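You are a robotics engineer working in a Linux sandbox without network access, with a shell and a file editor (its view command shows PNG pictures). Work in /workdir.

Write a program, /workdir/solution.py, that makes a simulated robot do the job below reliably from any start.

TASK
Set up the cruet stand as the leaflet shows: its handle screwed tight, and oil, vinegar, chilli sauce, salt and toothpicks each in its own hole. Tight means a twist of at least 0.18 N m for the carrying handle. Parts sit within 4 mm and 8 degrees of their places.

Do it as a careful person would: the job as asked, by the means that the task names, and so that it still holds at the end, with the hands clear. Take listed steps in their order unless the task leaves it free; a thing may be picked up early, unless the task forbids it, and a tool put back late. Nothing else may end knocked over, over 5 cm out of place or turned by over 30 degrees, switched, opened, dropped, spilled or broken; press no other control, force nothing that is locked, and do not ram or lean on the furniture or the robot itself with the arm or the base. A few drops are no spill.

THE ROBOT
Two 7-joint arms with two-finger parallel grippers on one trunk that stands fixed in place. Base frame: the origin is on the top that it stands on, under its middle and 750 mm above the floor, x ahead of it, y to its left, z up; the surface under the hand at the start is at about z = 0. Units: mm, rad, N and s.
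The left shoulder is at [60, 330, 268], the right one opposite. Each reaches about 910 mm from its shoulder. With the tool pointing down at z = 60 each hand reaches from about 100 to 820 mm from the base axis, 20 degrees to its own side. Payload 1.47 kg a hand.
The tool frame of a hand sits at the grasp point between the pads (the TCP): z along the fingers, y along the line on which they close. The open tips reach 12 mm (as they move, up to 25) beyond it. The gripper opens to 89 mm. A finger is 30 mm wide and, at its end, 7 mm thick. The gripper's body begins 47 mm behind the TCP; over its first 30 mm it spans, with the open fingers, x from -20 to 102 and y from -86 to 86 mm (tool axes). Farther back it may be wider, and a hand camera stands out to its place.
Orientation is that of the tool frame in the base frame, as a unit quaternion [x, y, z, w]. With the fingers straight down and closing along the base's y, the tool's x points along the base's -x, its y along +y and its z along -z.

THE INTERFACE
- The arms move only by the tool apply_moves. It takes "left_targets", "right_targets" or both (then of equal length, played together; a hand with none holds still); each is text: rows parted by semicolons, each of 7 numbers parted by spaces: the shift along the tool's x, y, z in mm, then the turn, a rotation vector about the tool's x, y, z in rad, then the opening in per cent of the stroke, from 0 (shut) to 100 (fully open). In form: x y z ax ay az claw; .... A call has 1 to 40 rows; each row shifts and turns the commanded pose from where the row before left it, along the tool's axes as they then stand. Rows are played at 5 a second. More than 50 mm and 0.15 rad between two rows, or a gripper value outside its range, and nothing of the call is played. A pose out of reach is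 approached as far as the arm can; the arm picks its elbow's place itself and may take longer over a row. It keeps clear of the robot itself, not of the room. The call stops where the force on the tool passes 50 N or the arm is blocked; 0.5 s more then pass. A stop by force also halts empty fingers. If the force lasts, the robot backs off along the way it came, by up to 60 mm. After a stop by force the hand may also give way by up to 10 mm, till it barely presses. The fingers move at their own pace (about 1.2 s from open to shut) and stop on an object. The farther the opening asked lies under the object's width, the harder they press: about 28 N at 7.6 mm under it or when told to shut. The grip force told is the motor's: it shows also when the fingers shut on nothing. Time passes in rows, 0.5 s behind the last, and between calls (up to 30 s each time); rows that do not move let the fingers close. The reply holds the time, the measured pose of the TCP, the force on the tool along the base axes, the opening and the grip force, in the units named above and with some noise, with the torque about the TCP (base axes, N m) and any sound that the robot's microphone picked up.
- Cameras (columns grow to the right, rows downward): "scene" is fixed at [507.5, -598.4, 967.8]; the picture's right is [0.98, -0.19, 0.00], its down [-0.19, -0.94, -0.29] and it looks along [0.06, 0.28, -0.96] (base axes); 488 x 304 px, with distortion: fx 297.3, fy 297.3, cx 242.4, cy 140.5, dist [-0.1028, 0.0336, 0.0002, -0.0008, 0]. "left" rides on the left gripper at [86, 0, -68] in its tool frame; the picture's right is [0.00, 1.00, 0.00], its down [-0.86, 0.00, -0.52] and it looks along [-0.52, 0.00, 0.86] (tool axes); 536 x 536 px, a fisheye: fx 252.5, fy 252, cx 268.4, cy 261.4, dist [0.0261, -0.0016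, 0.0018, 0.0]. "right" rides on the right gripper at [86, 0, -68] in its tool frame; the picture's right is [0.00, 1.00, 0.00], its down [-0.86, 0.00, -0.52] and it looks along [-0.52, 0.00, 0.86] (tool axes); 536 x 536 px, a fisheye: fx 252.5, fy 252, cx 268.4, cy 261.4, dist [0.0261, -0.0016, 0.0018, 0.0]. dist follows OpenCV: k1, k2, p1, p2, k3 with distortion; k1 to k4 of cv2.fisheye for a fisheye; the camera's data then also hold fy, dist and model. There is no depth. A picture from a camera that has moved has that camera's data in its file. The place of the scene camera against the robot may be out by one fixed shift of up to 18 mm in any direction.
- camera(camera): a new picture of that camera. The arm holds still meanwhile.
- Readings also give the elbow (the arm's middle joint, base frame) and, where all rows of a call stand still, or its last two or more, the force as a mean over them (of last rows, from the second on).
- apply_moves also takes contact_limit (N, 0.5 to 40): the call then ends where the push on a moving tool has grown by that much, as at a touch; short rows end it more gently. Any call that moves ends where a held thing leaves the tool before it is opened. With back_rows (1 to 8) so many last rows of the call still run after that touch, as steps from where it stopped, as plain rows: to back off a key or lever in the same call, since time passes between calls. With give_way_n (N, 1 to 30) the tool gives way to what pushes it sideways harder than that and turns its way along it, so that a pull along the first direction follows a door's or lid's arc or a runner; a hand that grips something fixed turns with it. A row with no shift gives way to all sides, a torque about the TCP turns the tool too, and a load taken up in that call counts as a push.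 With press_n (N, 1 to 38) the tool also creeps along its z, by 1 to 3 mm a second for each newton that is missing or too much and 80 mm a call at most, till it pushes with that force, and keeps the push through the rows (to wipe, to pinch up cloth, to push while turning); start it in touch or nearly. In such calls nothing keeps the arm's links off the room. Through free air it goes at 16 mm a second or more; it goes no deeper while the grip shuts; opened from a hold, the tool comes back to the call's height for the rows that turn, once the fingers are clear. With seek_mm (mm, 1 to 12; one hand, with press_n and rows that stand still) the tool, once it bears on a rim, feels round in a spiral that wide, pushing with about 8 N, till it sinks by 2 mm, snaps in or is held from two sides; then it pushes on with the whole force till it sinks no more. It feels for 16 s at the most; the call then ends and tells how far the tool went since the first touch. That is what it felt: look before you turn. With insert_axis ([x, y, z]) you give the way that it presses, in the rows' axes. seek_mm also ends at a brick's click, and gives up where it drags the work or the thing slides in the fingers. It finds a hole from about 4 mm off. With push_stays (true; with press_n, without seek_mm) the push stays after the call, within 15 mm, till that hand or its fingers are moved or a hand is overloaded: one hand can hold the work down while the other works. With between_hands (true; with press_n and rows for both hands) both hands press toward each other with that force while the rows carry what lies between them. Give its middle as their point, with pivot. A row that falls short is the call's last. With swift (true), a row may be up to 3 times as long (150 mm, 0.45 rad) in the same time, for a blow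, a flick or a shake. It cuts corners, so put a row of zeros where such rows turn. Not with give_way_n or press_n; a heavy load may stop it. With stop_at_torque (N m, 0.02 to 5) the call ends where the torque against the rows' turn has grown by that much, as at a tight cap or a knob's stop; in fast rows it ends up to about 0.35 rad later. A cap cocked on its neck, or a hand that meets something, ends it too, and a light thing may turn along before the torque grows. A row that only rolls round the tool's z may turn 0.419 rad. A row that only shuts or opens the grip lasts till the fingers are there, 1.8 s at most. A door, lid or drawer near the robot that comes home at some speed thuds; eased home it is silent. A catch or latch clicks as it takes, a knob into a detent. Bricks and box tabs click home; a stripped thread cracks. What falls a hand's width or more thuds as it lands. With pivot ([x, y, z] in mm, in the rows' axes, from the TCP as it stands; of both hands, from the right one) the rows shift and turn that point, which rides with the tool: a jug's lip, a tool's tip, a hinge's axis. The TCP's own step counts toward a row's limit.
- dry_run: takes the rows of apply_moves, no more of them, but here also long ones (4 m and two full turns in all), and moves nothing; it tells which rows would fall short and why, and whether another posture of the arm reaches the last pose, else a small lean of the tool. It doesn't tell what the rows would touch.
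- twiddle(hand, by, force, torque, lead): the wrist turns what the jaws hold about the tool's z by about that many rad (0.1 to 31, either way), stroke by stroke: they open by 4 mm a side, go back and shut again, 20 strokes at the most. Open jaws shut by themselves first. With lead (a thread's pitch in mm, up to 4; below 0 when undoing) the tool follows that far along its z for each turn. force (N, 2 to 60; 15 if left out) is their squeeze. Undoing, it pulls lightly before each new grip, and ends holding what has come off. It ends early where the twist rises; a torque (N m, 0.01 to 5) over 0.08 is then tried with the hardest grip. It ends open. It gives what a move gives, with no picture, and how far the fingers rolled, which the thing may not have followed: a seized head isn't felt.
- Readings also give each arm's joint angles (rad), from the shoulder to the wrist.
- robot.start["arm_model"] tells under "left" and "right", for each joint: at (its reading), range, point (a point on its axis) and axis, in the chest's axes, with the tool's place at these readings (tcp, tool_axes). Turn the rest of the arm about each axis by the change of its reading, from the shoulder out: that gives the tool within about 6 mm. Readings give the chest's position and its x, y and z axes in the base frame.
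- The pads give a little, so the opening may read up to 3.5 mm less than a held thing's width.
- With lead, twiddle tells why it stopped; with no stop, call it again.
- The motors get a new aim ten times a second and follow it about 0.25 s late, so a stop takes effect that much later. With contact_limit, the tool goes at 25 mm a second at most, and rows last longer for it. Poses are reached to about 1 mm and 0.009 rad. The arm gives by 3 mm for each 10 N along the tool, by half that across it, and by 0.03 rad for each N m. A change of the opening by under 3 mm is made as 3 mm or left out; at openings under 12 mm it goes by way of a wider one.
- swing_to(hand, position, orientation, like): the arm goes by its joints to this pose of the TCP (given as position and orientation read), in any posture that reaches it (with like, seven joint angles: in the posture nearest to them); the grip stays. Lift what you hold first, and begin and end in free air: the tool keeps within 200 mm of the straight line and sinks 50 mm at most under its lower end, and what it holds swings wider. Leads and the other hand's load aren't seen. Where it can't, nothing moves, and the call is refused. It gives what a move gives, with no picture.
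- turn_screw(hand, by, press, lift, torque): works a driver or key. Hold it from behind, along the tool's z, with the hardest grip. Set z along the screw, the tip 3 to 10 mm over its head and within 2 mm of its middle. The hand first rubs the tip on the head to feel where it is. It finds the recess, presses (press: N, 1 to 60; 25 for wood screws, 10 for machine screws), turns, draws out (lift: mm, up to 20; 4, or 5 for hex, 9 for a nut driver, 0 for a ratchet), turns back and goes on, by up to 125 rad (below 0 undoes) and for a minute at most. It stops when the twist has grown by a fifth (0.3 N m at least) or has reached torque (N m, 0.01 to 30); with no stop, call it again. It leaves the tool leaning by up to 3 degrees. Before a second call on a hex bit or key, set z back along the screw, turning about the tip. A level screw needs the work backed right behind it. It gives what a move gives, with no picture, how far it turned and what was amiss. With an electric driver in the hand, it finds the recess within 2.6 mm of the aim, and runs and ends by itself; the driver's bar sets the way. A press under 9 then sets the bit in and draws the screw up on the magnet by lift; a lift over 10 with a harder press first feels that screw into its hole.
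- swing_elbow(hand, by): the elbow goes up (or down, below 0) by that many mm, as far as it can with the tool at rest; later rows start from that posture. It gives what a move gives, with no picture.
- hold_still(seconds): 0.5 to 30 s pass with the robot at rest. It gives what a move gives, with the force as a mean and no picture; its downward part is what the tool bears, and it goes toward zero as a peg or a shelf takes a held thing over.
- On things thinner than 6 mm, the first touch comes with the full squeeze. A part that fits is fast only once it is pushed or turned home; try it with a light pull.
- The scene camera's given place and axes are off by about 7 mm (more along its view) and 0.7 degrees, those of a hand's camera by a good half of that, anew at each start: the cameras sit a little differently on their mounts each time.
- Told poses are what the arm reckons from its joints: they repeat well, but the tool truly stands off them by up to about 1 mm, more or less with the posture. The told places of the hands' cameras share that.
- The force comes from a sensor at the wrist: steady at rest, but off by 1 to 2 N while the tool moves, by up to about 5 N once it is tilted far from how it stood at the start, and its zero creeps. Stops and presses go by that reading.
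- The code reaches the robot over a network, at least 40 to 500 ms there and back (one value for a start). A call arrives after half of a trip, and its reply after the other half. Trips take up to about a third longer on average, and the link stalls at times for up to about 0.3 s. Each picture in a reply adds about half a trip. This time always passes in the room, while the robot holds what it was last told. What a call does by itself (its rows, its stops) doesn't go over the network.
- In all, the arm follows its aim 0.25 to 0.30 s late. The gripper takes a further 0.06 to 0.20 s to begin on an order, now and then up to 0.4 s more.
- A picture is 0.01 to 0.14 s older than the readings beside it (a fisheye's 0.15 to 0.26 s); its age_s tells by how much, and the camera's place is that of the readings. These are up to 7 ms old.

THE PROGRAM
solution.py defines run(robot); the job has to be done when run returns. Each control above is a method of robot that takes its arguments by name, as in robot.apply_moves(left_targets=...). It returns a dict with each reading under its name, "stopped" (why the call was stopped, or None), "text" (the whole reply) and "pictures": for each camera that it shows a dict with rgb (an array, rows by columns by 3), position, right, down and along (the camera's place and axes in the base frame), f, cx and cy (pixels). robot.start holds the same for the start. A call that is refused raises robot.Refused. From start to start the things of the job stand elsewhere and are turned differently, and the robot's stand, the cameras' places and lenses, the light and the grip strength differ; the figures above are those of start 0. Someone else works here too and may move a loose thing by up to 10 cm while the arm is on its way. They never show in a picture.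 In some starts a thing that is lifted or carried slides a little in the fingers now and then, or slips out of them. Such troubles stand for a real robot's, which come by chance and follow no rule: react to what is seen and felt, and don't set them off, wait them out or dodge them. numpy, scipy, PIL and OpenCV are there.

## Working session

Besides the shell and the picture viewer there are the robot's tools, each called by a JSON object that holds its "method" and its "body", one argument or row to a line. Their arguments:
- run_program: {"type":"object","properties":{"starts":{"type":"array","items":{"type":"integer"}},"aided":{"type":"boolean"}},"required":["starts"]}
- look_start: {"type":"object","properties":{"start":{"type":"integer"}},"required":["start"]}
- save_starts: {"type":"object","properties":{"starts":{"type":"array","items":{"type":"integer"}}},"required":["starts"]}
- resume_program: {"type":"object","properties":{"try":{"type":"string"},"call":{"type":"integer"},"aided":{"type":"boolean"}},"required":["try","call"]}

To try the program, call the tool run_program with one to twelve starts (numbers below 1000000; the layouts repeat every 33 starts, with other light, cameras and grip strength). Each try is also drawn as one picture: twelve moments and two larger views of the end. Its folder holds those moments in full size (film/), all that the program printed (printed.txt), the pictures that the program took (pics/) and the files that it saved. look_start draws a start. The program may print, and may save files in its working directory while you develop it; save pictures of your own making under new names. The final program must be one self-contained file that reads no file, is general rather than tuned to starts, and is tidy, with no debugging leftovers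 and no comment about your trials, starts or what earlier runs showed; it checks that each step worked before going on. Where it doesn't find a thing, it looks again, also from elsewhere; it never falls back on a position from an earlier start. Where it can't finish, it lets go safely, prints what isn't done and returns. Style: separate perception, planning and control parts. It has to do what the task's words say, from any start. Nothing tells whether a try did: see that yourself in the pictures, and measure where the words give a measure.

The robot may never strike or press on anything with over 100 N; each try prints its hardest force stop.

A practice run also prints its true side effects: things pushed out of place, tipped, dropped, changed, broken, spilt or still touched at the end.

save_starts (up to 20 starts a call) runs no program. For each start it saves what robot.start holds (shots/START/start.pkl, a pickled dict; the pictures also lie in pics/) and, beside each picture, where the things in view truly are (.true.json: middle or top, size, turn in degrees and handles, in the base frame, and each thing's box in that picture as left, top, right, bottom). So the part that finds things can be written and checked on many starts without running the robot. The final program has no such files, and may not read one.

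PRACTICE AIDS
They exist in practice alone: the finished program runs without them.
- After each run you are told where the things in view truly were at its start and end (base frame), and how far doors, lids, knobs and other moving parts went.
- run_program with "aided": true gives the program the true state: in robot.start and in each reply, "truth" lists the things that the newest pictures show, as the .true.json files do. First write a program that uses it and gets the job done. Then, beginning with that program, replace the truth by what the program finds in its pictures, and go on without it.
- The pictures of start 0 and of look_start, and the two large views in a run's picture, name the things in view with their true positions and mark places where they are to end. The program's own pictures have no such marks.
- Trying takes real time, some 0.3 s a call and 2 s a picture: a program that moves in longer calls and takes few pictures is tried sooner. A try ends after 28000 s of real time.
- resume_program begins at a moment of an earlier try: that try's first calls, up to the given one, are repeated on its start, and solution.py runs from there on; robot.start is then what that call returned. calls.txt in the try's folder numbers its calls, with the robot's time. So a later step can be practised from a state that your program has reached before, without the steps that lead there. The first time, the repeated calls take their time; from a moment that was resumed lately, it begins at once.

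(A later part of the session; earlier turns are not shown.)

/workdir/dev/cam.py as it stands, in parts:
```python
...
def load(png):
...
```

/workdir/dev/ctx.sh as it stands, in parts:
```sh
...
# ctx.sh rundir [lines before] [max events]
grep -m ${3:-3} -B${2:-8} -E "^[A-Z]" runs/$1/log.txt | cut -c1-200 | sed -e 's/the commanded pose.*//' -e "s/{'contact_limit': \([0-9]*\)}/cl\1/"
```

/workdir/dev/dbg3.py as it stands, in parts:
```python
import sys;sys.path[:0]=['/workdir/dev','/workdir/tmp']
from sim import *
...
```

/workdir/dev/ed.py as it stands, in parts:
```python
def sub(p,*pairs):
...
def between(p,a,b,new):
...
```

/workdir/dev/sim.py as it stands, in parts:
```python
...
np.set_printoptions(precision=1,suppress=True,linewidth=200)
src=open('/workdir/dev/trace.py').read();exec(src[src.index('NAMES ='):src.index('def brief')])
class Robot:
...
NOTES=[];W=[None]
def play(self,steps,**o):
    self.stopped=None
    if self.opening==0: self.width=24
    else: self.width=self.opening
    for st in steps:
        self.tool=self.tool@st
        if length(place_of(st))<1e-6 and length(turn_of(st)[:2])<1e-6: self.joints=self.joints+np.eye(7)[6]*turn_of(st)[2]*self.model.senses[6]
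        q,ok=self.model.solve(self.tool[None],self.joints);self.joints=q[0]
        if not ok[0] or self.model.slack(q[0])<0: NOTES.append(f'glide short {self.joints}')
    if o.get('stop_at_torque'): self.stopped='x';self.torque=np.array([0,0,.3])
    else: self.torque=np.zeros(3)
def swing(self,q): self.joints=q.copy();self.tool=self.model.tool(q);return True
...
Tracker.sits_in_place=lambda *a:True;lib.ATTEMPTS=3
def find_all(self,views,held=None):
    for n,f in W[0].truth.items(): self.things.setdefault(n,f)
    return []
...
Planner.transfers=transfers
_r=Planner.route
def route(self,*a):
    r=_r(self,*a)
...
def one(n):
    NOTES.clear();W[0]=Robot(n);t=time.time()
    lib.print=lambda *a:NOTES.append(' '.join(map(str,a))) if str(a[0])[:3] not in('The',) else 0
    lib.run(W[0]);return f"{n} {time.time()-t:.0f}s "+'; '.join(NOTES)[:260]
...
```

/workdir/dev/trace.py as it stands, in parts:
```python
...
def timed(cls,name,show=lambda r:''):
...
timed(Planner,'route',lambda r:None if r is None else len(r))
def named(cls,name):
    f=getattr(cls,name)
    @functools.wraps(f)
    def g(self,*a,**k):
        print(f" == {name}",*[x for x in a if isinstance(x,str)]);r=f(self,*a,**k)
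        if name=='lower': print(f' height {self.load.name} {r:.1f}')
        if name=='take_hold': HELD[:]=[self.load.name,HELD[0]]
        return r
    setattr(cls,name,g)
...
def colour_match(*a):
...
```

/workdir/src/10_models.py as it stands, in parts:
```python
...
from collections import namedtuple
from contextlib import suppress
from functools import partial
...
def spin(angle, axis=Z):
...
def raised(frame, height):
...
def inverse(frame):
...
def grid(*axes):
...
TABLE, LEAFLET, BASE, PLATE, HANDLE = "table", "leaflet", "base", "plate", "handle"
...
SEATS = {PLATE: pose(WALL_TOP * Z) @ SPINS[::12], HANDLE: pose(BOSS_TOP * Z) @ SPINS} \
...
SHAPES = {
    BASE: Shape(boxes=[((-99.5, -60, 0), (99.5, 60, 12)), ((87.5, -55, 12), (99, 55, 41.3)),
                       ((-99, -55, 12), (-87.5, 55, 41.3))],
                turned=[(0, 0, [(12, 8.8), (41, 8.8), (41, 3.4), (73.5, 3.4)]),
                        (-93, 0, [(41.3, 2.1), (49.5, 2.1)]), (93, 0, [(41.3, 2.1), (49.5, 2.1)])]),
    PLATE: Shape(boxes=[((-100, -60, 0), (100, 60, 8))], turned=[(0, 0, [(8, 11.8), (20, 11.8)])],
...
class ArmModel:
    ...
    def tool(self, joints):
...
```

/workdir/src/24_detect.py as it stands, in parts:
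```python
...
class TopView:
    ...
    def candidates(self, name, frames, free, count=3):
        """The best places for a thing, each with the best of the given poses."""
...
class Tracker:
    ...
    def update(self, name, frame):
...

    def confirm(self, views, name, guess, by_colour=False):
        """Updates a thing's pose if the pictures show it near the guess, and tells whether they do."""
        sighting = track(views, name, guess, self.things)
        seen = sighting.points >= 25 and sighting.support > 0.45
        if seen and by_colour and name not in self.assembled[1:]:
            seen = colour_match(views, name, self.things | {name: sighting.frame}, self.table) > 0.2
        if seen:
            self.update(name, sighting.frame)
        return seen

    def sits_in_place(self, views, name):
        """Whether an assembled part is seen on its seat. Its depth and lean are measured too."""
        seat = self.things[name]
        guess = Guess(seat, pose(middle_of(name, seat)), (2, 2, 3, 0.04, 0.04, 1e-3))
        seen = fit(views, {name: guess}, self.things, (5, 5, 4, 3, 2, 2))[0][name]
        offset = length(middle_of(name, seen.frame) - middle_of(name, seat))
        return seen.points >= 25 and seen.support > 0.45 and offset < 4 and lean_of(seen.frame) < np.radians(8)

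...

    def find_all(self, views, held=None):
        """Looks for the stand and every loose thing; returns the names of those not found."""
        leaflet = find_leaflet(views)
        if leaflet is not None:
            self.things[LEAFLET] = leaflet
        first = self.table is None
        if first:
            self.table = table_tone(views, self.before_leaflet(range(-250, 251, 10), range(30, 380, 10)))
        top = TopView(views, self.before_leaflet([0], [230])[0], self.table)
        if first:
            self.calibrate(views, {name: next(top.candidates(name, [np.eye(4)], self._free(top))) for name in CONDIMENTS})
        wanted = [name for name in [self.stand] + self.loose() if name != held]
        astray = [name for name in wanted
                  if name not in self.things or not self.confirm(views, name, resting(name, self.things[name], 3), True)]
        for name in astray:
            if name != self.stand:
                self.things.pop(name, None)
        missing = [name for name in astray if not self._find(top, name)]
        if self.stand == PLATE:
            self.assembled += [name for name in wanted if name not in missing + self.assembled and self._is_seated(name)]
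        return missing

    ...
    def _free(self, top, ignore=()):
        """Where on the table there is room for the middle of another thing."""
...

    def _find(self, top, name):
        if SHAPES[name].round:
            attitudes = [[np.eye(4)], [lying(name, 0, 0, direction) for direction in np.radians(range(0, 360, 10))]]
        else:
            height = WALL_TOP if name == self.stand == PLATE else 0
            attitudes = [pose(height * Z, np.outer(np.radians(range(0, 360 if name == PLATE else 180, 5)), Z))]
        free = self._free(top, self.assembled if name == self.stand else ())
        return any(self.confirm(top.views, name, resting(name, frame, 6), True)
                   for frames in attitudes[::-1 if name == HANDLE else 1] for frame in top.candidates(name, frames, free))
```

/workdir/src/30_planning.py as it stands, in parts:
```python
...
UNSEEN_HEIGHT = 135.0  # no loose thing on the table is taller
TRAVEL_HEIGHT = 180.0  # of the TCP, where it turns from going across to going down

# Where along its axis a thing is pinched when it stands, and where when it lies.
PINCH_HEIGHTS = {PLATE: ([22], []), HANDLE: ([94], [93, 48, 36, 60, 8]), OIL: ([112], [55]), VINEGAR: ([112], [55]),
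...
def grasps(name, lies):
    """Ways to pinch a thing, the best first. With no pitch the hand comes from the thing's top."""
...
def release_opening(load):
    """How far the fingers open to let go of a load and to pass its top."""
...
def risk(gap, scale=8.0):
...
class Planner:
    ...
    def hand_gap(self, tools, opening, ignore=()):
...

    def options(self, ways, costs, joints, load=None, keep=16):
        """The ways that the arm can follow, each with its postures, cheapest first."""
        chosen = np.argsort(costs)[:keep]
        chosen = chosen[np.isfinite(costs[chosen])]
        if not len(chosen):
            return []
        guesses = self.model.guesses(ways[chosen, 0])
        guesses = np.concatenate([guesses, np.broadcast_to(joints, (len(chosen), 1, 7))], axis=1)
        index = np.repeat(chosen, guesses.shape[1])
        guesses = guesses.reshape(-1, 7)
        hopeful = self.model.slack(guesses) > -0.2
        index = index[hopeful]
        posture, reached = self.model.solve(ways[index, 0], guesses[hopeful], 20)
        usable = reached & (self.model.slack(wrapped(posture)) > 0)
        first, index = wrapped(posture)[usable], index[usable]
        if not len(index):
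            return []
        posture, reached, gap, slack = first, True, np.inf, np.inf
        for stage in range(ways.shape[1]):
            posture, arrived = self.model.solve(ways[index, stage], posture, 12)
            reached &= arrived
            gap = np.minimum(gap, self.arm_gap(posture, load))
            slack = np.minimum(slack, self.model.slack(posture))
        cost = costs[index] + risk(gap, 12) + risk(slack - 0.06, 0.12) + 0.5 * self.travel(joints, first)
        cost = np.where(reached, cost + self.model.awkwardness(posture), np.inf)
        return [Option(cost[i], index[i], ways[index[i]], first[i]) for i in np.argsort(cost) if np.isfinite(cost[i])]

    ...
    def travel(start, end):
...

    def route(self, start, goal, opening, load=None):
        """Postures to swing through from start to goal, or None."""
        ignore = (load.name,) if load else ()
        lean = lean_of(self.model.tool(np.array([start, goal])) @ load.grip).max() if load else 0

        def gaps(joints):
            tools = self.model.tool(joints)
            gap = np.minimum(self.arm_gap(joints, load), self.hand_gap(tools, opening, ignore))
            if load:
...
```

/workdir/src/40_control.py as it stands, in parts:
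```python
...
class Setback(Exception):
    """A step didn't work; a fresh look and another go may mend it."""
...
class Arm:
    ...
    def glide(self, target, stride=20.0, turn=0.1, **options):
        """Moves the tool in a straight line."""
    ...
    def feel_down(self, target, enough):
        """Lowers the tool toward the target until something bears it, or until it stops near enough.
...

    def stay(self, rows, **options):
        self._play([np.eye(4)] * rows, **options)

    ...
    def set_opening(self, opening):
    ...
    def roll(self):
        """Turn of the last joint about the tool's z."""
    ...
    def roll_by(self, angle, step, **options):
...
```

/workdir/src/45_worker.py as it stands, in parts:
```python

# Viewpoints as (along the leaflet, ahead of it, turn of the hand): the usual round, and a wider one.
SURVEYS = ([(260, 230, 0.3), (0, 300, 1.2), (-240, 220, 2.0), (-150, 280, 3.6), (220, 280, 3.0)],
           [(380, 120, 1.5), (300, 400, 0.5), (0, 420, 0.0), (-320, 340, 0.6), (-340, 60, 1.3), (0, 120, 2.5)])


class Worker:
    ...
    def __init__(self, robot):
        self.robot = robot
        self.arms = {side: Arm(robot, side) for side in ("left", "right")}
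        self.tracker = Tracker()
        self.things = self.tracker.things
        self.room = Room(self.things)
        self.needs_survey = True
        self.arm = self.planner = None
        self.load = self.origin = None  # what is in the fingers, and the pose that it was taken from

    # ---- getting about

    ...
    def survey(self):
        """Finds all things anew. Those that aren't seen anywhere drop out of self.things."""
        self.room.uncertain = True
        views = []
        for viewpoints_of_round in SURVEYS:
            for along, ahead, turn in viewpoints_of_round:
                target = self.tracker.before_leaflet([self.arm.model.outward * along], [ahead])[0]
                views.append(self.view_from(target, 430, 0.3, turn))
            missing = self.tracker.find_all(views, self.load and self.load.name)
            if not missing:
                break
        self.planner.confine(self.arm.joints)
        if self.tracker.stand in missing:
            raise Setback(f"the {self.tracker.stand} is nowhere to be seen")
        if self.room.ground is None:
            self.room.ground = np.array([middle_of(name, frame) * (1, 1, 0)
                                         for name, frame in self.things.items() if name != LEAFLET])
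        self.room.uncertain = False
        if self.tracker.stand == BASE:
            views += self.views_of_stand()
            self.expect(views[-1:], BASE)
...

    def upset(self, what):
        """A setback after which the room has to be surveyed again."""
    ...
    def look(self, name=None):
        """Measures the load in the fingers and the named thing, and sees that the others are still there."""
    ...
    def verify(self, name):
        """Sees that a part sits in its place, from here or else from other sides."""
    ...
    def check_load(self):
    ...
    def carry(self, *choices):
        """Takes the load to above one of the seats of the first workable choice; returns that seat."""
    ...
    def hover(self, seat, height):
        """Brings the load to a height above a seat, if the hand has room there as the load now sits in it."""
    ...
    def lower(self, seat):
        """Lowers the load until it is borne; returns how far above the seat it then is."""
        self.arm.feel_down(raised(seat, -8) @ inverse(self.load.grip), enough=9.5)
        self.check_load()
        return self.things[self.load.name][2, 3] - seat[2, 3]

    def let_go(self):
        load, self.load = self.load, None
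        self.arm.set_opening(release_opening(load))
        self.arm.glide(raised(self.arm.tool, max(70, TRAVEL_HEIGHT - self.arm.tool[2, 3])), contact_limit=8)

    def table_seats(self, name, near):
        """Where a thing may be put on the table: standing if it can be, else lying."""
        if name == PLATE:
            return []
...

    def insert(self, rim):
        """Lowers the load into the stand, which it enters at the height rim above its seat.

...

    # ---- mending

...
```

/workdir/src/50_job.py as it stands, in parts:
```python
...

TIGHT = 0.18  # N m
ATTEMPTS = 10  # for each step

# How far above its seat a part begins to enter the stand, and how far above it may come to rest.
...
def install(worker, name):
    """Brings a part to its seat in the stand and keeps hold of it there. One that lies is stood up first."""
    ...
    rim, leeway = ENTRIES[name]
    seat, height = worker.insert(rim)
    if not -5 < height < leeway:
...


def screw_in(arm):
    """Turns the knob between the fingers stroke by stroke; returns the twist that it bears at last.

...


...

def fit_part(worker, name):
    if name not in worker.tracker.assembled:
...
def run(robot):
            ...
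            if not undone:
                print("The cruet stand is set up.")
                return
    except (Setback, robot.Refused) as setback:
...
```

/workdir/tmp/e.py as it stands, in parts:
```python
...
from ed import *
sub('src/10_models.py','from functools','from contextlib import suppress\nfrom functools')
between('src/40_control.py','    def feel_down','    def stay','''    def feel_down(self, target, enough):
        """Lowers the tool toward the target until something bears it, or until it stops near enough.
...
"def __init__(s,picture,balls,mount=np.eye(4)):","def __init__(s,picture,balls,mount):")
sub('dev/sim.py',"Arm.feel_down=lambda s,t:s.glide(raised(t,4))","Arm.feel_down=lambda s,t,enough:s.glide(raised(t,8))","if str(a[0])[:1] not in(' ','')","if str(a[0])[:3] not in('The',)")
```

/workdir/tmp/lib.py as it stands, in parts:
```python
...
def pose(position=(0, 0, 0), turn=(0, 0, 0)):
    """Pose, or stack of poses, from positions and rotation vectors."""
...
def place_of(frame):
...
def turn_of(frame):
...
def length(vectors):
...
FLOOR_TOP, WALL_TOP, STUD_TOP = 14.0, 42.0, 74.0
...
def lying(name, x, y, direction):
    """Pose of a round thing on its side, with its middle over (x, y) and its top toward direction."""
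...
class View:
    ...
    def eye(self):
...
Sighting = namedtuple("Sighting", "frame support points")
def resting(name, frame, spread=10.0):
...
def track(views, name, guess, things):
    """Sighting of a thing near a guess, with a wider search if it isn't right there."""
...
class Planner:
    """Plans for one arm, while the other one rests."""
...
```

```bash
cd /workdir; cat dev/ed.py; cat > /tmp/p1.py <<'EOF'
import sys;sys.path.insert(0,'/workdir/dev')
from ed import *
P='src/30_planning.py'
sub(P,'''TRAVEL_HEIGHT = 180.0  # of the TCP, where it turns from going across to going down
''','''TRAVEL_HEIGHT = 180.0  # of the TCP, where it turns from going across to going down
KNOB_OPENING = 44.0  # of the fingers, to pass over the handle's knob
''')
sub(P,"def options(self, ways, costs, joints, load=None, keep=16):","def options(self, ways, costs, joints, load=None, keep=16, reserve=0.06):")
sub(P,"risk(slack - 0.06, 0.12)","risk(slack - reserve, 0.12)")
sub(P,'''    def route(self, start, goal, opening, load=None):''','''    def strokes(self, joints):
        """Options for coming down on the handle's knob, and how far the hand can roll on from each."""
        start, sweep = grid(np.radians(np.arange(0, 360, 30)), [4.5, 3.0, 1.5]).T
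        grips = self.room.things[HANDLE] @ spin(start) @ grasps(HANDLE, lies=False)[0].tool
        rolls = grips[:, None] @ spin(np.outer(sweep, np.linspace(0, 1, 10)))
        ways = np.hstack([raised(grips, 70)[:, None], rolls])
        costs = risk(self.hand_gap(ways, KNOB_OPENING, (HANDLE,)).min(axis=1)) + 20 / sweep
        options = self.options(ways, costs, joints, keep=len(ways), reserve=0.25)
        return [option._replace(way=option.way[:2]) for option in options], sweep

    def route(self, start, goal, opening, load=None):''')

W='src/45_worker.py'
sub(W,'''        load, self.load = self.load, None
        self.arm.set_opening(release_opening(load))
        self.arm.glide(raised(self.arm.tool, max(70, TRAVEL_HEIGHT - self.arm.tool[2, 3])), contact_limit=8)
''','''        load, self.load = self.load, None
        self.withdraw(release_opening(load))

    def withdraw(self, opening):
        self.arm.set_opening(opening)
        self.arm.glide(raised(self.arm.tool, max(70, TRAVEL_HEIGHT - self.arm.tool[2, 3])), contact_limit=8)
''')
between(W,"    def insert(self, rim):","    # ---- mending",'''    def insert(self, rim, leeway):
        """Lowers the load into the stand, which it enters at the height rim above its seat.

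        Returns the seat and how far above it the load has stopped.
        """
        stand = self.tracker.stand
        seat = inverse(self.things[stand]) @ self.carry(self.things[stand] @ SEATS[self.load.name])
        for _ in range(2):
            self.look(stand if stand == PLATE else None)  # the plate in the hand hides the base
            self.hover(self.things[stand] @ seat, rim + 8)
        seat = self.things[stand] @ seat
        height = self.lower(seat)
        if leeway < height < rim + 3:
            self.arm.seek_down()
            height = self.height_above(seat)
        return seat, height

    @contextmanager
    def holding_knob(self):
        """Holds the mounted handle by its knob; gives the angle by which the hand can roll."""
        options, sweeps = self.planner.strokes(self.arm.joints)
        option = self.travel(options)
        grip = inverse(self.things[PLATE]) @ option.way[-1]
        self.arm.set_opening(KNOB_OPENING)
        self.look(PLATE)
        try:
            self.glide(self.things[PLATE] @ grip, contact_limit=4)
            self.arm.set_opening(0)
            if abs(self.arm.width - 2 * SHAPES[HANDLE].radius) > 5:
                self.tracker.assembled.remove(HANDLE)
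                raise self.upset("the handle's knob is not in the fingers")
            yield sweeps[option.index]
        finally:
            self.withdraw(KNOB_OPENING)

''')
sub(W,'''        self.arm.feel_down(raised(seat, -8) @ inverse(self.load.grip), enough=9.5)
        self.check_load()
''','''        self.arm.feel_down(raised(seat, -8) @ inverse(self.load.grip), enough=9.5)
        return self.height_above(seat)

    def height_above(self, seat):
        self.check_load()
''')
sub('src/10_models.py',"from contextlib import suppress","from contextlib import contextmanager, suppress")
C='src/40_control.py'
sub(C,'''    def stay(self, rows, **options):''','''    def seek_down(self):
        """Feels round for the hole on whose rim the load has caught, and presses it in."""
        self.stay(2, press_n=8, seek_mm=3, insert_axis=(-self.tool[2, :3]).tolist())

    def stay(self, rows, **options):''')
J='src/50_job.py'
sub(J,"seat, height = worker.insert(rim)","seat, height = worker.insert(rim, leeway)")
sub(J,"TIGHT = 0.18  # N m\n","TIGHT = 0.18  # N m\nPRESS = 6  # N on the handle while it is turned, so that the light stand doesn't turn along\n")
between(J,"def screw_in(arm):","def fit_part(",'''def run_in(worker):
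    """Spins the handle down its thread, stroke by stroke, until it meets resistance."""
    for _ in range(20):
        with worker.holding_knob() as sweep:
            worker.arm.stay(2, press_n=PRESS)
            worker.arm.roll_by(sweep, 0.25, press_n=PRESS, stop_at_torque=0.15)
            if worker.arm.stopped:
                return
    raise Setback("the handle turns without end")


def tighten(worker, wanted):
    """One slow stroke, up to the wanted twist; returns the twist that two readings at least have shown."""
    twists = [0.0, 0.0]
    with worker.holding_knob():
        idle = worker.arm.torque[2]
        worker.arm.stay(2, press_n=PRESS)
        while len(twists) < 14 and twists[-2] < wanted:
            worker.arm.roll_by(0.1, 0.05, press_n=PRESS)
            twists = sorted(twists + [worker.arm.torque[2] - idle])
    return twists[-2]


def fit_handle(worker):
    """Mounts the handle and screws it tight, with as much to spare as the fingers can give."""
    if HANDLE not in worker.tracker.assembled:
        install(worker, HANDLE)
        worker.let_go()
    twist = 0.0
    for wanted in TIGHT * np.linspace(1.4, 1.0, 9):
        if twist < TIGHT / 2:
            run_in(worker)
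        twist = max(twist, tighten(worker, wanted))
        if twist >= wanted:
            break
    worker.verify(HANDLE)
    worker.twist = twist


''')
EOF
python3 /tmp/p1.py; grep -n "roll\b" src/*.py
```

```text
def sub(p,*pairs):
    p='/workdir/'+p;s=open(p).read()
    for a,b in zip(pairs[::2],pairs[1::2]):
        assert a in s,(p,a)
        s=s.replace(a,b)
    open(p,'w').write(s)
def between(p,a,b,new):
    p='/workdir/'+p;s=open(p).read();i=s.index(a);j=s.index(b,i) if b else len(s)
    open(p,'w').write(s[:i]+new+s[j:])
src/30_planning.py:235:        """Options for coming down on the handle's knob, and how far the hand can roll on from each."""
src/40_control.py:96:    def roll(self):
src/45_worker.py:97:                arm.roll_by(wrapped(arm.roll + 1.7, 5.6) - arm.roll, 0.3)
src/45_worker.py:274:        """Holds the mounted handle by its knob; gives the angle by which the hand can roll."""
```

```bash
cd /workdir; cat > /tmp/p2.py <<'EOF'
import sys;sys.path.insert(0,'/workdir/dev')
from ed import *
J='src/50_job.py'
between(J,"    twist = 0.0\n    for wanted","def fit_part(",'''    twists = [0.0]
    for wanted in TIGHT * np.linspace(1.4, 1.0, 9):
        if twists[-1] < TIGHT / 2:
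            run_in(worker)
        twists.append(tighten(worker, wanted))
        if max(twists) >= wanted:
            break
    worker.verify(HANDLE)
    worker.twist = max(twists)


''')
sub(J,'''                print("The cruet stand is set up.")
''','''                verdict = "tight" if worker.twist >= TIGHT else "NOT tight enough"
                print(f"All parts are in their places. The handle is {verdict}, at {worker.twist:.2f} N m.")
''')
W='src/45_worker.py'
sub(W,'''and the pose that it was taken from
''','''and the pose that it was taken from
        self.twist = 0.0  # that the handle has borne
''')
sub(W,'''# Viewpoints as (along the leaflet, ahead of it, turn of the hand): the usual round, and a wider one.
SURVEYS = ([(260, 230, 0.3), (0, 300, 1.2), (-240, 220, 2.0), (-150, 280, 3.6), (220, 280, 3.0)],
           [(380, 120, 1.5), (300, 400, 0.5), (0, 420, 0.0), (-320, 340, 0.6), (-340, 60, 1.3), (0, 120, 2.5)])
''','''# The usual round of looks and a wider one: the share of a thing's outline that has to be seen,
# and the viewpoints as (along the leaflet, ahead of it, turn of the hand).
SURVEYS = (
    (0.58, [(260, 230, 0.3), (0, 300, 1.2), (-240, 220, 2.0), (-150, 280, 3.6), (220, 280, 3.0)]),
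    (0.45, [(380, 120, 1.5), (300, 400, 0.5), (0, 420, 0.0), (-320, 340, 0.6), (-340, 60, 1.3), (0, 120, 2.5)]),
)
''',"for viewpoints_of_round in SURVEYS:","for least_support, stops in SURVEYS:","in viewpoints_of_round:","in stops:",
"find_all(views, self.load and self.load.name)","find_all(views, least_support, self.load and self.load.name)")
D='src/24_detect.py'
between(D,"    def confirm(self","    def sits_in_place",'''    def confirm(self, views, name, guess):
        """Updates a thing's pose if the pictures show it near the guess, and tells whether they do."""
        sighting = track(views, name, guess, self.things)
        seen = sighting.points >= 25 and sighting.support > 0.45
        if seen:
            self.update(name, sighting.frame)
        return seen

''')
sub(D,"def find_all(self, views, held=None):","def find_all(self, views, least_support, held=None):")
between(D,"        astray = [name for name in wanted","        for name in astray:",'''        astray = [name for name in wanted
                  if name not in self.things or not self._identify(views, name, [self.things[name]], least_support)]
''')
sub(D,"missing = [name for name in astray if not self._find(top, name)]","missing = [name for name in astray if not self._identify(views, name, self._likely(top, name), least_support)]")
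between(D,"    def _find(self, top, name):",None,'''    def _likely(self, top, name):
        """The poses in which a thing stands out most in the top view, standing or lying."""
        if SHAPES[name].round:
            attitudes = [[np.eye(4)], [lying(name, 0, 0, direction) for direction in np.radians(range(0, 360, 10))]]
        else:
            height = WALL_TOP if name == self.stand == PLATE else 0
            attitudes = [pose(height * Z, np.outer(np.radians(range(0, 360 if name == PLATE else 180, 5)), Z))]
        free = self._free(top, self.assembled if name == self.stand else ())
        for frames in attitudes[::-1 if name == HANDLE else 1]:
            yield from top.candidates(name, frames, free)

    def _identify(self, views, name, frames, least_support):
        """Takes, of the poses that show a thing's colours, the one with the best outline; tells if there is one."""
        best = Sighting(None, least_support, 0)
        for frame in frames:
            seen = track(views, name, resting(name, frame, 6), self.things)
            if seen.points >= 25 and seen.support > best.support and self._has_colours(views, name, seen.frame):
                best = seen
            if best.support > 0.7:
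                break
        if best.points:
            self.update(name, best.frame)
        return best.points > 0

    def _has_colours(self, views, name, frame):
        crowded = name == PLATE == self.stand
        return crowded or colour_match(views, name, self.things | {name: frame}, self.table) > 0.2
''')
sub('dev/sim.py',"def find_all(self,views,held=None):","def find_all(self,views,least,held=None):",
"    if o.get('stop_at_torque'): self.stopped='x';self.torque=np.array([0,0,.3])\n","    if o.get('press_n'): self.stopped='x' if o.get('stop_at_torque') else None;self.torque=np.array([0,0,.3])\n",
"        if length(place_of(st))<1e-6 and length(turn_of(st)[:2])<1e-6: self.joints=self.joints+np.eye(7)[6]*turn_of(st)[2]*self.model.senses[6]\n","",
"not in('The',)","not in('All',)",
"_r=Planner.route\n","""_s=Planner.strokes
def strokes(self,*a):
    t=time.process_time();r,sw=_s(self,*a);NOTES.append(f"knob {r[0].cost:.0f}/{sw[r[0].index]}/{time.process_time()-t:.1f}s" if r else 'knob NONE');return r,sw
Planner.strokes=strokes
_r=Planner.route
""")
sub('dev/trace.py',"def named(cls,name):","timed(Planner,'strokes',lambda r:[(round(float(t.cost),1),float(r[1][t.index])) for t in r[0][:1]])\ndef named(cls,name):")
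EOF
python3 /tmp/p2.py; dev/build.sh dev/trace.py; export OMP_NUM_THREADS=1 OPENBLAS_NUM_THREADS=1; timeout 570 python3 dev/sim.py
```

```text
0 21s pla 7/0/54; han 15/15/45; han 4/0/57; knob 6/4.5/0.5s; knob 6/4.5/0.5s; oil 4/0/52; vin 5/0/52; too 7/12/58; sal 8/0/64; chi 7/12/52
1 21s pla 8/0/54; han 13/20/39; han 4/0/57; knob 6/4.5/0.5s; knob 7/4.5/0.5s; oil 5/0/52; vin 3/0/52; too 7/12/58; sal 9/0/64; chi 8/12/52
2 22s pla 7/0/54; han 8/32/39; han 3/0/57; knob 6/4.5/0.9s; knob 6/4.5/0.9s; oil 3/0/52; vin 5/0/52; too 8/12/58; sal 9/0/64; chi 9/12/52
3 65s pla 15/0/54; noroute; han 11/45/45; han 6/0/57; knob 13/4.5/1.0s; knob 14/4.5/1.0s; oil 4/0/52; vin 5/0/52; too 17/0/58; sal 10/0/64; chi 16/12/52
4 16s pla 8/0/54; han 10/32/39; han 3/0/57; knob 6/4.5/0.9s; knob 7/4.5/1.0s; oil 4/0/52; vin 3/0/52; too 8/12/58; sal 9/12/64; chi 8/12/52
5 16s pla 12/0/54; han 7/20/57; han 3/0/57; knob 6/4.5/0.4s; knob 6/4.5/0.6s; oil 6/12/52; vin 4/0/52; too 8/12/58; sal 8/0/64; chi 9/12/52
6 24s pla 8/0/54; han 11/15/57; han 4/0/57; knob 7/4.5/0.7s; knob 8/4.5/0.8s; oil 5/0/52; vin 5/0/52; too 7/12/58; sal 9/12/64; chi 10/24/52
7 28s pla 6/0/54; han 13/32/39; han 3/0/57; knob 6/4.5/0.5s; knob 6/4.5/0.5s; oil 4/0/52; vin 5/0/52; too 9/0/58; sal 9/0/64; chi 9/12/52
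8 38s pla 10/0/54; handle NONE; han 13/15/39; Setback: the handle had to be laid in the open first.; han 9/20/57; han 3/0/57; knob 6/4.5/0.5s; knob 7/4.5/0.5s; oil 5/0/52; vin 4/0/52; too 9/0/58; sal 10/0/64; chi 10/12/52
9 20s pla 8/0/54; han 4/45/57; han 4/0/57; knob 8/4.5/0.9s; knob 8/4.5/0.7s; oil 3/0/52; vin 7/12/52; too 11/0/58; sal 9/0/64; chi 10/12/52
10 8s pla 8/0/54; han 5/45/57; han 3/0/57; knob 6/4.5/0.3s; knob 7/4.5/0.3s; oil 4/0/52; vin 4/0/52; too 7/12/58; sal 8/0/64; chi 8/12/52
11 23s pla 8/0/54; han 3/45/57; han 4/0/57; knob 10/4.5/0.6s; knob 10/4.5/0.6s; oil 7/0/52; vin 8/12/52; too 9/12/58; sal 14/0/64; chi 12/24/52
12 40s pla 7/0/54; han 12/32/39; noroute; han 3/0/57; knob 6/4.5/1.0s; knob 6/4.5/1.0s; oil 4/0/52; vin 4/0/52; too 8/0/58; sal 10/12/64; chi 10/12/52
13 20s pla 7/0/54; han 11/15/57; han 4/0/57; knob 7/4.5/0.7s; knob 7/4.5/0.7s; oil 4/0/52; vin 3/0/52; too 8/12/58; sal 10/0/64; chi 11/12/52
14 23s pla 7/0/54; han 9/45/57; han 3/0/57; knob 7/4.5/0.9s; knob 6/4.5/1.0s; oil 4/0/52; vin 4/0/52; too 9/12/58; sal 8/0/64; chi 8/12/52
15 15s pla 7/0/54; han 11/20/57; han 3/0/57; knob 6/4.5/0.5s; knob 7/4.5/0.5s; oil 4/0/52; vin 3/0/52; too 7/12/58; sal 9/12/64; chi 8/12/52
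16 11s pla 7/0/54; han 8/32/39; han 3/0/57; knob 7/4.5/0.3s; knob 6/4.5/0.3s; oil 4/0/52; vin 3/0/52; too 9/0/58; sal 10/0/64; chi 11/12/52
17 12s pla 11/0/54; han 4/45/57; han 3/0/57; knob 6/4.5/1.0s; knob 6/4.5/1.0s; oil 3/0/52; vin 3/0/52; too 7/12/58; sal 8/12/64; chi 7/12/52
18 17s pla 7/0/54; han 8/32/39; han 3/0/57; knob 6/4.5/0.7s; knob 7/4.5/0.7s; oil 4/0/52; vin 5/0/52; too 7/12/58; sal 10/12/64; chi 8/12/52
19 8s pla 9/0/54; han 4/45/57; han 3/0/57; knob 6/4.5/0.4s; knob 6/4.5/0.3s; oil 4/0/52; vin 4/0/52; too 8/0/58; sal 8/0/64; chi 8/12/52
20 27s pla 8/0/54; han 23/8/39; han 4/0/57; knob 8/4.5/0.7s; knob 9/4.5/0.6s; oil 6/12/52; vin 4/0/52; too 7/12/58; sal 10/0/64; chi 9/12/52
21 10s pla 14/0/54; han 7/32/39; han 4/0/57; knob 7/4.5/0.3s; knob 7/4.5/0.3s; oil 4/0/52; vin 5/0/52; too 8/12/58; sal 9/0/64; chi 8/12/52
22 18s noroute; pla 9/0/54; han 5/45/57; han 3/0/57; knob 6/4.5/0.9s; knob 6/4.5/0.9s; oil 5/0/52; vin 7/12/52; too 8/12/58; sal 8/0/64; chi 8/12/52
23 14s pla 9/0/54; han 4/45/57; han 3/0/57; knob 6/4.5/0.6s; knob 6/4.5/0.6s; oil 7/12/52; vin 4/0/52; too 8/12/58; sal 8/0/64; chi 8/12/52
24 10s pla 9/0/54; han 10/32/39; han 4/0/57; knob 8/4.5/0.4s; knob 9/4.5/0.4s; oil 6/12/52; vin 5/0/52; too 7/12/58; sal 9/0/64; chi 8/12/52
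25 15s pla 17/0/54; han 10/20/57; han 6/0/57; knob 6/4.5/0.8s; knob 6/4.5/0.6s; oil 4/0/52; vin 3/0/52; too 7/12/58; sal 8/0/64; chi 8/12/52
26 18s noroute; pla 6/0/54; han 8/20/57; han 3/0/57; knob 6/4.5/0.6s; knob 6/4.5/0.7s; oil 4/0/52; vin 4/0/52; too 9/12/58; sal 9/0/64; chi 9/12/52
27 17s pla 11/0/54; han 11/2/57; han 4/0/57; knob 6/4.5/0.7s; knob 6/4.5/0.7s; oil 3/0/52; vin 4/0/52; too 8/0/58; sal 8/0/64; chi 8/12/52
28 13s pla 8/0/54; han 6/45/57; han 3/0/57; knob 7/4.5/0.9s; knob 7/4.5/0.9s; oil 3/0/52; vin 5/0/52; too 7/12/58; sal 8/0/64; chi 8/12/52
29 51s pla 8/0/54; han 6/32/57; han 3/0/57; knob 6/4.5/0.4s; knob 7/4.5/0.4s; oil 3/0/52; vin 3/0/52; too 8/12/58; sal 20/36/64; noroute; noroute; noroute; noroute; noroute; chi 9/12/52
30 19s pla 10/0/54; han 3/45/57; han 3/0/57; knob 6/4.5/0.9s; knob 7/4.5/0.9s; oil 5/0/52; vin 4/0/52; too 7/12/58; sal 9/0/64; chi 8/12/52
31 16s pla 7/0/54; han 6/45/57; han 3/0/57; knob 6/4.5/0.7s; knob 6/4.5/0.7s; oil 3/0/52; vin 4/0/52; too 12/24/58; sal 9/0/64; chi 9/12/52
32 18s pla 7/0/54; han 10/20/39; han 4/0/57; knob 7/4.5/0.7s; knob 8/4.5/0.7s; oil 3/0/52; vin 4/0/52; too 10/0/58; sal 9/0/64; chi 11/12/52
```

{"method": "run_program", "body": {
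  "starts": [106,128,99,120],
  "aided": true
}}

```text
start 106: the program ran to its end; ended at 757 s after 427 calls; force stops 0; side effects: none; picture: runs/026_start106/film.png
truly, at the start (base frame, mm): cruet base middle [450.0, -296.0, 37.0], turned 69.0 degrees; cruet plate middle [401.0, -591.0, 10.0], turned -128.0 degrees; olive oil cruet middle [564.0, -110.0, 63.0], turned -36.0 degrees; vinegar cruet middle [725.0, -313.0, 63.0], turned -162.0 degrees; chilli sauce cruet middle [673.0, -176.0, 48.0], turned 87.0 degrees; salt shaker middle [602.0, -369.0, 35.0], turned 162.0 degrees; toothpick holder middle [585.0, -440.0, 38.0], turned 138.0 degrees; carrying handle middle [616.0, -233.0, 14.0], turned 131.0 degrees; leaflet middle [289.0, -87.0, 133.0], turned 41.0 degrees
truly, at the end (base frame, mm): cruet base middle [372.0, -309.0, 37.0], turned 85.0 degrees; cruet plate middle [372.0, -309.0, 52.0], turned -95.0 degrees; olive oil cruet middle [400.0, -260.0, 77.0], turned -26.0 degrees; vinegar cruet middle [392.0, -364.0, 77.0], turned -46.0 degrees; chilli sauce cruet middle [336.0, -306.0, 62.0], turned 37.0 degrees; salt shaker middle [346.0, -251.0, 49.0], turned -55.0 degrees; toothpick holder middle [336.0, -363.0, 52.0], turned 90.0 degrees; carrying handle middle [372.0, -309.0, 117.0], turned -68.0 degrees; leaflet middle [289.0, -87.0, 133.0], turned 41.0 degrees
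Setback: the base is no longer where it was.
Setback: the plate is no longer where it was.
All parts are in their places. The handle is tight, at 0.27 N m.

start 128: the program ran to its end; ended at 1053 s after 496 calls; force stops 0; side effects: none; picture: runs/026_start128/film.png
truly, at the start (base frame, mm): cruet base middle [431.0, 332.0, 37.0], turned -56.0 degrees; cruet plate middle [686.0, 299.0, 10.0], turned 44.0 degrees; olive oil cruet middle [451.0, 515.0, 63.0], turned 76.0 degrees; vinegar cruet middle [383.0, 672.0, 63.0], turned -2.0 degrees; chilli sauce cruet middle [274.0, 513.0, 48.0], turned -85.0 degrees; salt shaker middle [128.0, 440.0, 35.0], turned -66.0 degrees; toothpick holder middle [357.0, 518.0, 38.0], turned -58.0 degrees; carrying handle middle [587.0, 445.0, 14.0], turned 60.0 degrees; leaflet middle [333.0, 146.0, 133.0], turned 135.0 degrees
truly, at the end (base frame, mm): cruet base middle [431.0, 332.0, 37.0], turned -56.0 degrees; cruet plate middle [559.0, 348.0, 29.0], turned -5.0 degrees; olive oil cruet middle [451.0, 515.0, 63.0], turned 76.0 degrees; vinegar cruet middle [383.0, 672.0, 63.0], turned -2.0 degrees; chilli sauce cruet middle [274.0, 513.0, 48.0], turned -85.0 degrees; toothpick holder middle [357.0, 518.0, 38.0], turned -58.0 degrees; carrying handle middle [584.0, 447.0, 14.0], turned 151.0 degrees; leaflet middle [333.0, 146.0, 133.0], turned 135.0 degrees
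the plate is nowhere to be seen.
Setback: the plate is nowhere to be seen.
Setback: the plate is nowhere to be seen.
Setback: the plate is nowhere to be seen.
Setback: the plate is nowhere to be seen.
Setback: the plate is nowhere to be seen.
Setback: the plate is nowhere to be seen.
Giving up: the plate is nowhere to be seen.
Not done: plate, handle, oil, vinegar, toothpicks, salt, chilli sauce.

start 99: the program ran to its end; ended at 593 s after 343 calls; force stops 0; side effects: none; picture: runs/026_start99/film.png
truly, at the start (base frame, mm): cruet base middle [477.0, -362.0, 37.0], turned -75.0 degrees; cruet plate middle [287.0, -526.0, 10.0], turned 126.0 degrees; olive oil cruet middle [625.0, -260.0, 63.0], turned 10.0 degrees; vinegar cruet middle [657.0, -158.0, 63.0], turned 146.0 degrees; chilli sauce cruet middle [552.0, -91.0, 48.0], turned -88.0 degrees; salt shaker middle [507.0, -183.0, 35.0], turned 156.0 degrees; toothpick holder middle [347.0, -218.0, 38.0], turned 51.0 degrees; carrying handle middle [589.0, -478.0, 14.0], turned -160.0 degrees; leaflet middle [261.0, -74.0, 133.0], turned 56.0 degrees
truly, at the end (base frame, mm): cruet base middle [480.0, -361.0, 37.0], turned -80.0 degrees; cruet plate middle [481.0, -361.0, 52.0], turned -80.0 degrees; olive oil cruet middle [495.0, -307.0, 77.0], turned 17.0 degrees; vinegar cruet middle [514.0, -408.0, 77.0], turned 51.0 degrees; chilli sauce cruet middle [446.0, -367.0, 62.0], turned 59.0 degrees; salt shaker middle [438.0, -312.0, 49.0], turned 45.0 degrees; toothpick holder middle [460.0, -422.0, 52.0], turned -88.0 degrees; carrying handle middle [480.0, -361.0, 117.0], turned -124.0 degrees; leaflet middle [261.0, -74.0, 133.0], turned 56.0 degrees
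All parts are in their places. The handle is tight, at 0.30 N m.

start 120: the program ran to its end; ended at 553 s after 345 calls; force stops 0; side effects: none; picture: runs/026_start120/film.png
truly, at the start (base frame, mm): cruet base middle [397.0, -396.0, 37.0], turned 152.0 degrees; cruet plate middle [205.0, -517.0, 10.0], turned 79.0 degrees; olive oil cruet middle [597.0, -374.0, 63.0], turned 4.0 degrees; vinegar cruet middle [666.0, -296.0, 63.0], turned -56.0 degrees; chilli sauce cruet middle [481.0, -279.0, 48.0], turned -29.0 degrees; salt shaker middle [501.0, -163.0, 35.0], turned -86.0 degrees; toothpick holder middle [474.0, -546.0, 38.0], turned -115.0 degrees; carrying handle middle [578.0, -505.0, 14.0], turned 23.0 degrees; leaflet middle [276.0, -101.0, 133.0], turned 43.0 degrees
truly, at the end (base frame, mm): cruet base middle [407.0, -398.0, 37.0], turned 151.0 degrees; cruet plate middle [407.0, -398.0, 52.0], turned 151.0 degrees; olive oil cruet middle [440.0, -445.0, 77.0], turned 52.0 degrees; vinegar cruet middle [351.0, -394.0, 77.0], turned 80.0 degrees; chilli sauce cruet middle [424.0, -367.0, 62.0], turned 104.0 degrees; salt shaker middle [471.0, -398.0, 49.0], turned 171.0 degrees; toothpick holder middle [374.0, -343.0, 52.0], turned 37.0 degrees; carrying handle middle [407.0, -398.0, 117.0], turned -178.0 degrees; leaflet middle [276.0, -101.0, 133.0], turned 43.0 degrees
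All parts are in their places. The handle is tight, at 0.28 N m.
```

```bash
cd /workdir; grep -n -m1 "take_hold" runs/026_start128/log.txt; awk '/take_hold plate/{f=1} f{print; n++} n>75{exit}' runs/026_start128/log.txt | cut -c1-200 | sed -e 's/the commanded pose.*//'
```

```text
51: == take_hold plate
 == take_hold plate
 transfers 0.7s [(7.8, 0, 54), (7.8, 0, 54)]
 route 0.0s 1
  #31 72s swing  p [480.0, 254.6, 238.1] w 88.9/0 F [0.1, -0.2, -0.3] Tz -0.01 dq 0.11 q [ 2.1  0.3 -2.   2.1  0.3  1.2  2.5]  
  #32 74s swing  p [574.1, 259.0, 269.5] w 88.9/0 F [-0.2, 0.1, -0.2] Tz -0.01 dq 0.06 q [ 2.3 -0.3 -2.1  1.7 -0.2  1.3  2.4]  
  #33 76s swing  p [685.4, 299.4, 179.5] w 88.9/0 F [0.1, 0.0, 0.1] Tz 0.0 dq 0.02 q [ 2.5 -0.8 -2.1  1.3 -0.7  1.3  2.4]  
  #35 77s apply  p [685.2, 299.5, 179.9] w 54.0/0 F [0.0, 0.1, -0.1] Tz 0.0  
 fit12 plate: [685.6 298.8  -0.8] yaw 43.8 lean 0.1 moved [-0.1 -0.4 -0.3] sup 0.95/354 err [-0.3 -0.2 -0.8] truetilt 0
 JUMP plate [686.0, 299.0, 10.0] -> [687.0, 359.0, 10.0] tilt 0 held [None, None]
  #38 84s apply {'contact_limit': 6} p [685.3, 298.6, 79.3] w 54.0/0 F [0.0, -0.1, -0.2] Tz 0.0  
 JUMP plate [687.0, 359.0, 10.0] -> [688.0, 380.0, 10.0] tilt 0 held [None, None]
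 fit16 plate: [685.6 299.1  -0.7] yaw 43.5 lean 0.1 moved [-0.   0.3  0.1] sup 0.10/325 err [ -2.3 -80.9  -0.7] truetilt 0
 fit17 plate: [671.  320.5  -0.7] yaw 30.2 lean 0.5 moved [ 0.3 -0.1 -0.1] sup 0.12/337 err [-17.1 -59.5  -0.7] truetilt 0
Setback: the plate is no longer where it was.
  #41 90s apply {'contact_limit': 10} p [685.7, 299.4, 179.5] w 54.0/0 F [0.2, -0.2, -0.2] Tz 0.0  
 == survey
 route 0.1s 3
  #42 93s swing  p [594.6, 397.7, 260.7] w 54.0/0 F [0.1, -0.1, -0.2] Tz -0.01 dq 0.02 q [ 2.  -0.8 -1.7  1.6 -0.7  1.5  0.7]  
  #43 96s swing  p [482.5, 468.0, 319.6] w 54.0/0 F [0.1, -0.3, 0.0] Tz 0.0 dq 0.00 q [ 1.4 -0.8 -1.2  1.8 -0.7  1.7 -0.4]  
  #44 99s swing  p [349.7, 517.0, 332.5] w 54.0/0 F [0.1, -0.1, -0.2] Tz 0.0 dq 0.02 q [ 0.9 -0.9 -0.9  2.  -0.6  1.8 -2.1]  
 route 0.0s 1
  #47 102s swing  p [401.7, 476.1, 383.6] w 54.0/0 F [-0.1, 0.1, -0.1] Tz 0.0 dq 0.02 q [ 0.8 -0.5 -0.9  1.8 -0.3  1.7 -2.1]  
  #48 104s swing  p [493.9, 424.0, 390.6] w 54.0/0 F [-0.1, -0.1, -0.1] Tz 0.0 dq 0.04 q [ 0.7 -0.  -0.9  1.6  0.1  1.7 -2.1]  
  #49 105s swing  p [603.0, 374.7, 332.1] w 54.0/0 F [0.1, -0.1, -0.3] Tz 0.0 dq 0.08 q [ 0.6  0.4 -0.9  1.4  0.4  1.6 -2.1]  
 route 0.0s 1
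  #52 109s swing  p [703.1, 221.2, 334.7] w 54.0/0 F [0.1, -0.1, -0.2] Tz -0.01 dq 0.05 q [ 0.6  0.5 -0.8  1.3  0.6  1.3 -1. ]  
 route 0.0s 1
  #55 112s swing  p [674.0, 289.2, 335.0] w 54.0/0 F [0.4, 0.1, -0.3] Tz 0.0 dq 0.01 q [ 1.   0.4 -1.   1.6  0.2  1.   0.4]  
 route 0.0s 1
  #58 116s swing  p [489.0, 585.3, 332.2] w 54.0/0 F [0.1, 0.0, 0.0] Tz 0.0 dq 0.01 q [ 1.   0.3 -1.8  1.8  0.3  1.3 -0.4]  
 fit18 base: [430.  330.9  -0.2] yaw 124.2 lean 0.1 moved [-0.3 -0.4 -0.1] sup 0.78/1208 err [-1.  -1.1 -0.5] truetilt 0
 fit19 plate: [685.2 298.6  -0.8] yaw 43.1 lean 0.1 moved [-0.4 -0.2 -0. ] sup 0.20/1741 err [ -2.8 -81.4  -0.8] truetilt 0
 fit20 plate: [717.3 332.8   0.4] yaw 39.8 lean 0.4 moved [-0.1  1.2 -0.1] sup 0.24/1719 err [ 29.3 -47.3   0.4] truetilt 0
 fit21 oil: [449.6 514.7  -0.6] yaw -3.4 lean 0.1 moved [-0.3  0.  -0.2] sup 0.87/618 err [-1.3 -0.3 -1. ] truetilt 0
 fit22 vinegar: [381.7 671.9  -0.6] yaw 0.0 lean 0.0 moved [-0.2 -0.1 -0.3] sup 0.90/608 err [-1.3 -0.1 -1. ] truetilt 0
 fit23 chilli sauce: [272.9 512.3   0. ] yaw 0.9 lean 0.1 moved [-0.5 -0.2 -0.1] sup 0.78/457 err [-1.  -0.7 -0.3] truetilt 0
 fit24 toothpicks: [355.7 517.2   0.1] yaw -0.6 lean 0.0 moved [-0.4 -0.4 -0.1] sup 0.77/433 err [-1.3 -0.8  1.1] truetilt 0
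 fit25 handle: [558.3 397.4  13.8] yaw 60.4 lean 90.0 moved [-0.1 -0.4 -0.2] sup 0.67/545 err [-1.6  0.2 -0.2] truetilt 90
 fit26 salt: [125.6 439.2  -0.3] yaw 2.4 lean 0.1 moved [ 0.1 -0.3  0.2] sup 0.83/360 err [-2.4 -0.7  0.6] truetilt 0
 fit27 plate: [687.  380.3  -0.8] yaw 46.6 lean 0.0 moved [ 1.  -0.6 -0.8] sup 0.95/1657 err [-1.   0.3 -0.8] truetilt 0
 == views_of_stand
 route 0.0s 1
  #61 132s swing  p [440.8, 336.5, 161.6] w 54.0/0 F [0.1, 0.0, -0.2] Tz 0.0 dq 0.01 q [ 1.7  0.7 -1.9  2.4  0.7  1.2 -0.2]  
 route 0.0s 1
  #64 136s swing  p [432.7, 319.2, 161.6] w 54.0/0 F [0.1, 0.1, 0.0] Tz 0.0 dq 0.01 q [ 1.9  0.7 -1.9  2.4  0.7  1.1 -1.9]  
 route 0.0s 1
  #67 140s swing  p [425.6, 326.4, 161.2] w 54.0/0 F [-0.1, 0.1, 0.0] Tz 0.0 dq 0.02 q [ 1.9  0.7 -2.   2.5  0.7  1.1  0.3]  
  #68 144s swing  p [418.2, 331.6, 161.4] w 54.0/0 F [0.1, 0.0, -0.1] Tz 0.0 dq 0.05 q [ 1.9  0.8 -2.   2.5  0.8  1.1  2.5]  
 fit28 base: [431.2 331.6  -0.7] yaw 124.4 lean 0.1 moved [ 1.2  0.8 -0.5] sup 0.75/287 err [ 0.3 -0.4 -0.9] truetilt 0
 fit29 base: [430.2 331.4  -0.4] yaw 124.2 lean 0.1 moved [-1.  -0.2  0.3] sup 0.75/2036 err [-0.7 -0.6 -0.6] truetilt 0
 fit29 oil: [449.8 514.7  -0.7] yaw -3.1 lean 0.1 moved [ 0.2  0.  -0.1] sup 0.85/1003 err [-1.1 -0.3 -1. ] truetilt 0
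 fit29 vinegar: [381.8 671.9  -0.8] yaw 1.8 lean 0.0 moved [ 0.1 -0.  -0.2] sup 0.89/722 err [-1.2 -0.1 -1.1] truetilt 0
 fit29 chilli sauce: [273.6 512.3  -0.1] yaw 0.6 lean 0.1 moved [ 0.6 -0.  -0.1] sup 0.79/645 err [-0.4 -0.7 -0.4] truetilt 0
 fit29 toothpicks: [356.3 517.5   0.1] yaw -0.6 lean 0.0 moved [ 0.6  0.3 -0. ] sup 0.84/787 err [-0.7 -0.5  1. ] truetilt 0
 fit29 handle: [558.2 397.7  13.8] yaw 60.4 lean 90.0 moved [-0.1  0.3 -0. ] sup 0.72/737 err [-1.6  0.5 -0.3] truetilt 90
 fit29 salt: [126.1 439.6  -0. ] yaw 2.3 lean 0.1 moved [0.5 0.4 0.3] sup 0.83/556 err [-1.9 -0.3  0.9] truetilt 0
 fit29 plate: [687.  380.5  -0.6] yaw 46.6 lean 0.1 moved [0.  0.2 0.1] sup 0.94/2452 err [-1.   0.5 -0.6] truetilt 0
 mount [-0.   0.1  0.3] [0. 0. 0.] 2.0s
 == take_hold plate
 transfers 0.4s [(7.5, 0, 54), (7.5, 0, 54)]
 route 0.0s 1
  #71 149s swing  p [483.7, 270.8, 239.1] w 54.0/0 F [0.1, 0.1, -0.2] Tz 0.0 dq 0.10 q [ 2.1  0.3 -2.   2.1  0.3  1.2  2.4]  
  #72 151s swing  p [580.9, 302.4, 272.6] w 54.0/0 F [0.1, 0.0, -0.2] Tz 0.0 dq 0.00 q [ 2.2 -0.3 -2.1  1.7 -0.2  1.3  2.4]  
  #73 153s swing  p [686.6, 380.8, 180.5] w 54.0/0 F [0.1, 0.1, 0.1] Tz 0.0 dq 0.02 q [ 2.4 -0.8 -2.1  1.3 -0.7  1.4  2.3]  
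 fit30 plate: [687.2 379.9  -0.9] yaw 46.5 lean 0.1 moved [ 0.2 -0.6 -0.2] sup 0.96/354 err [-0.8 -0.1 -0.9] truetilt 0
  #77 159s apply {'contact_limit': 6} p [687.9, 380.0, 78.5] w 54.0/0 F [0.1, -0.2, 0.1] Tz 0.01  
 fit35 plate: [687.7 380.1  -0.7] yaw 46.6 lean 0.1 moved [0.5 0.2 0.2] sup 0.86/322 err [-0.3  0.1 -0.7] truetilt 0
  #80 163s apply {'contact_limit': 4} p [687.7, 380.1, 34.7] w 54.0/0 F [0.0, 0.1, 0.0] Tz 0.0  
  #81 165s apply  p [687.7, 380.3, 34.5] w 22.0/20 F [-0.3, -0.1, 0.1] Tz 0.03  
  #82 168s apply  p [687.3, 380.7, 180.0] w 22.0/20 F [0.0, 0.2, -1.0] Tz 0.0  
 fit41 plate: [687.5 380.3 145. ] yaw 46.5 lean 0.2 moved [ 0.4 -0.2  0.2] sup 0.96/272 err [ 0.6  0.3 -0. ] truetilt 0
 == insert
 == carry
 route 0.0s 1
  #85 171s swing  p [570.8, 355.2, 185.0] w 0.0/17 F [0.0, 0.1, 0.0] Tz 0.0 dq 0.04 q [ 1.9 -0.8 -1.6  1.9 -0.8  1.3  1.6] STOP stopped (left hand): the held thing left the tool; 
Setback: the plate is not in the fingers.
```

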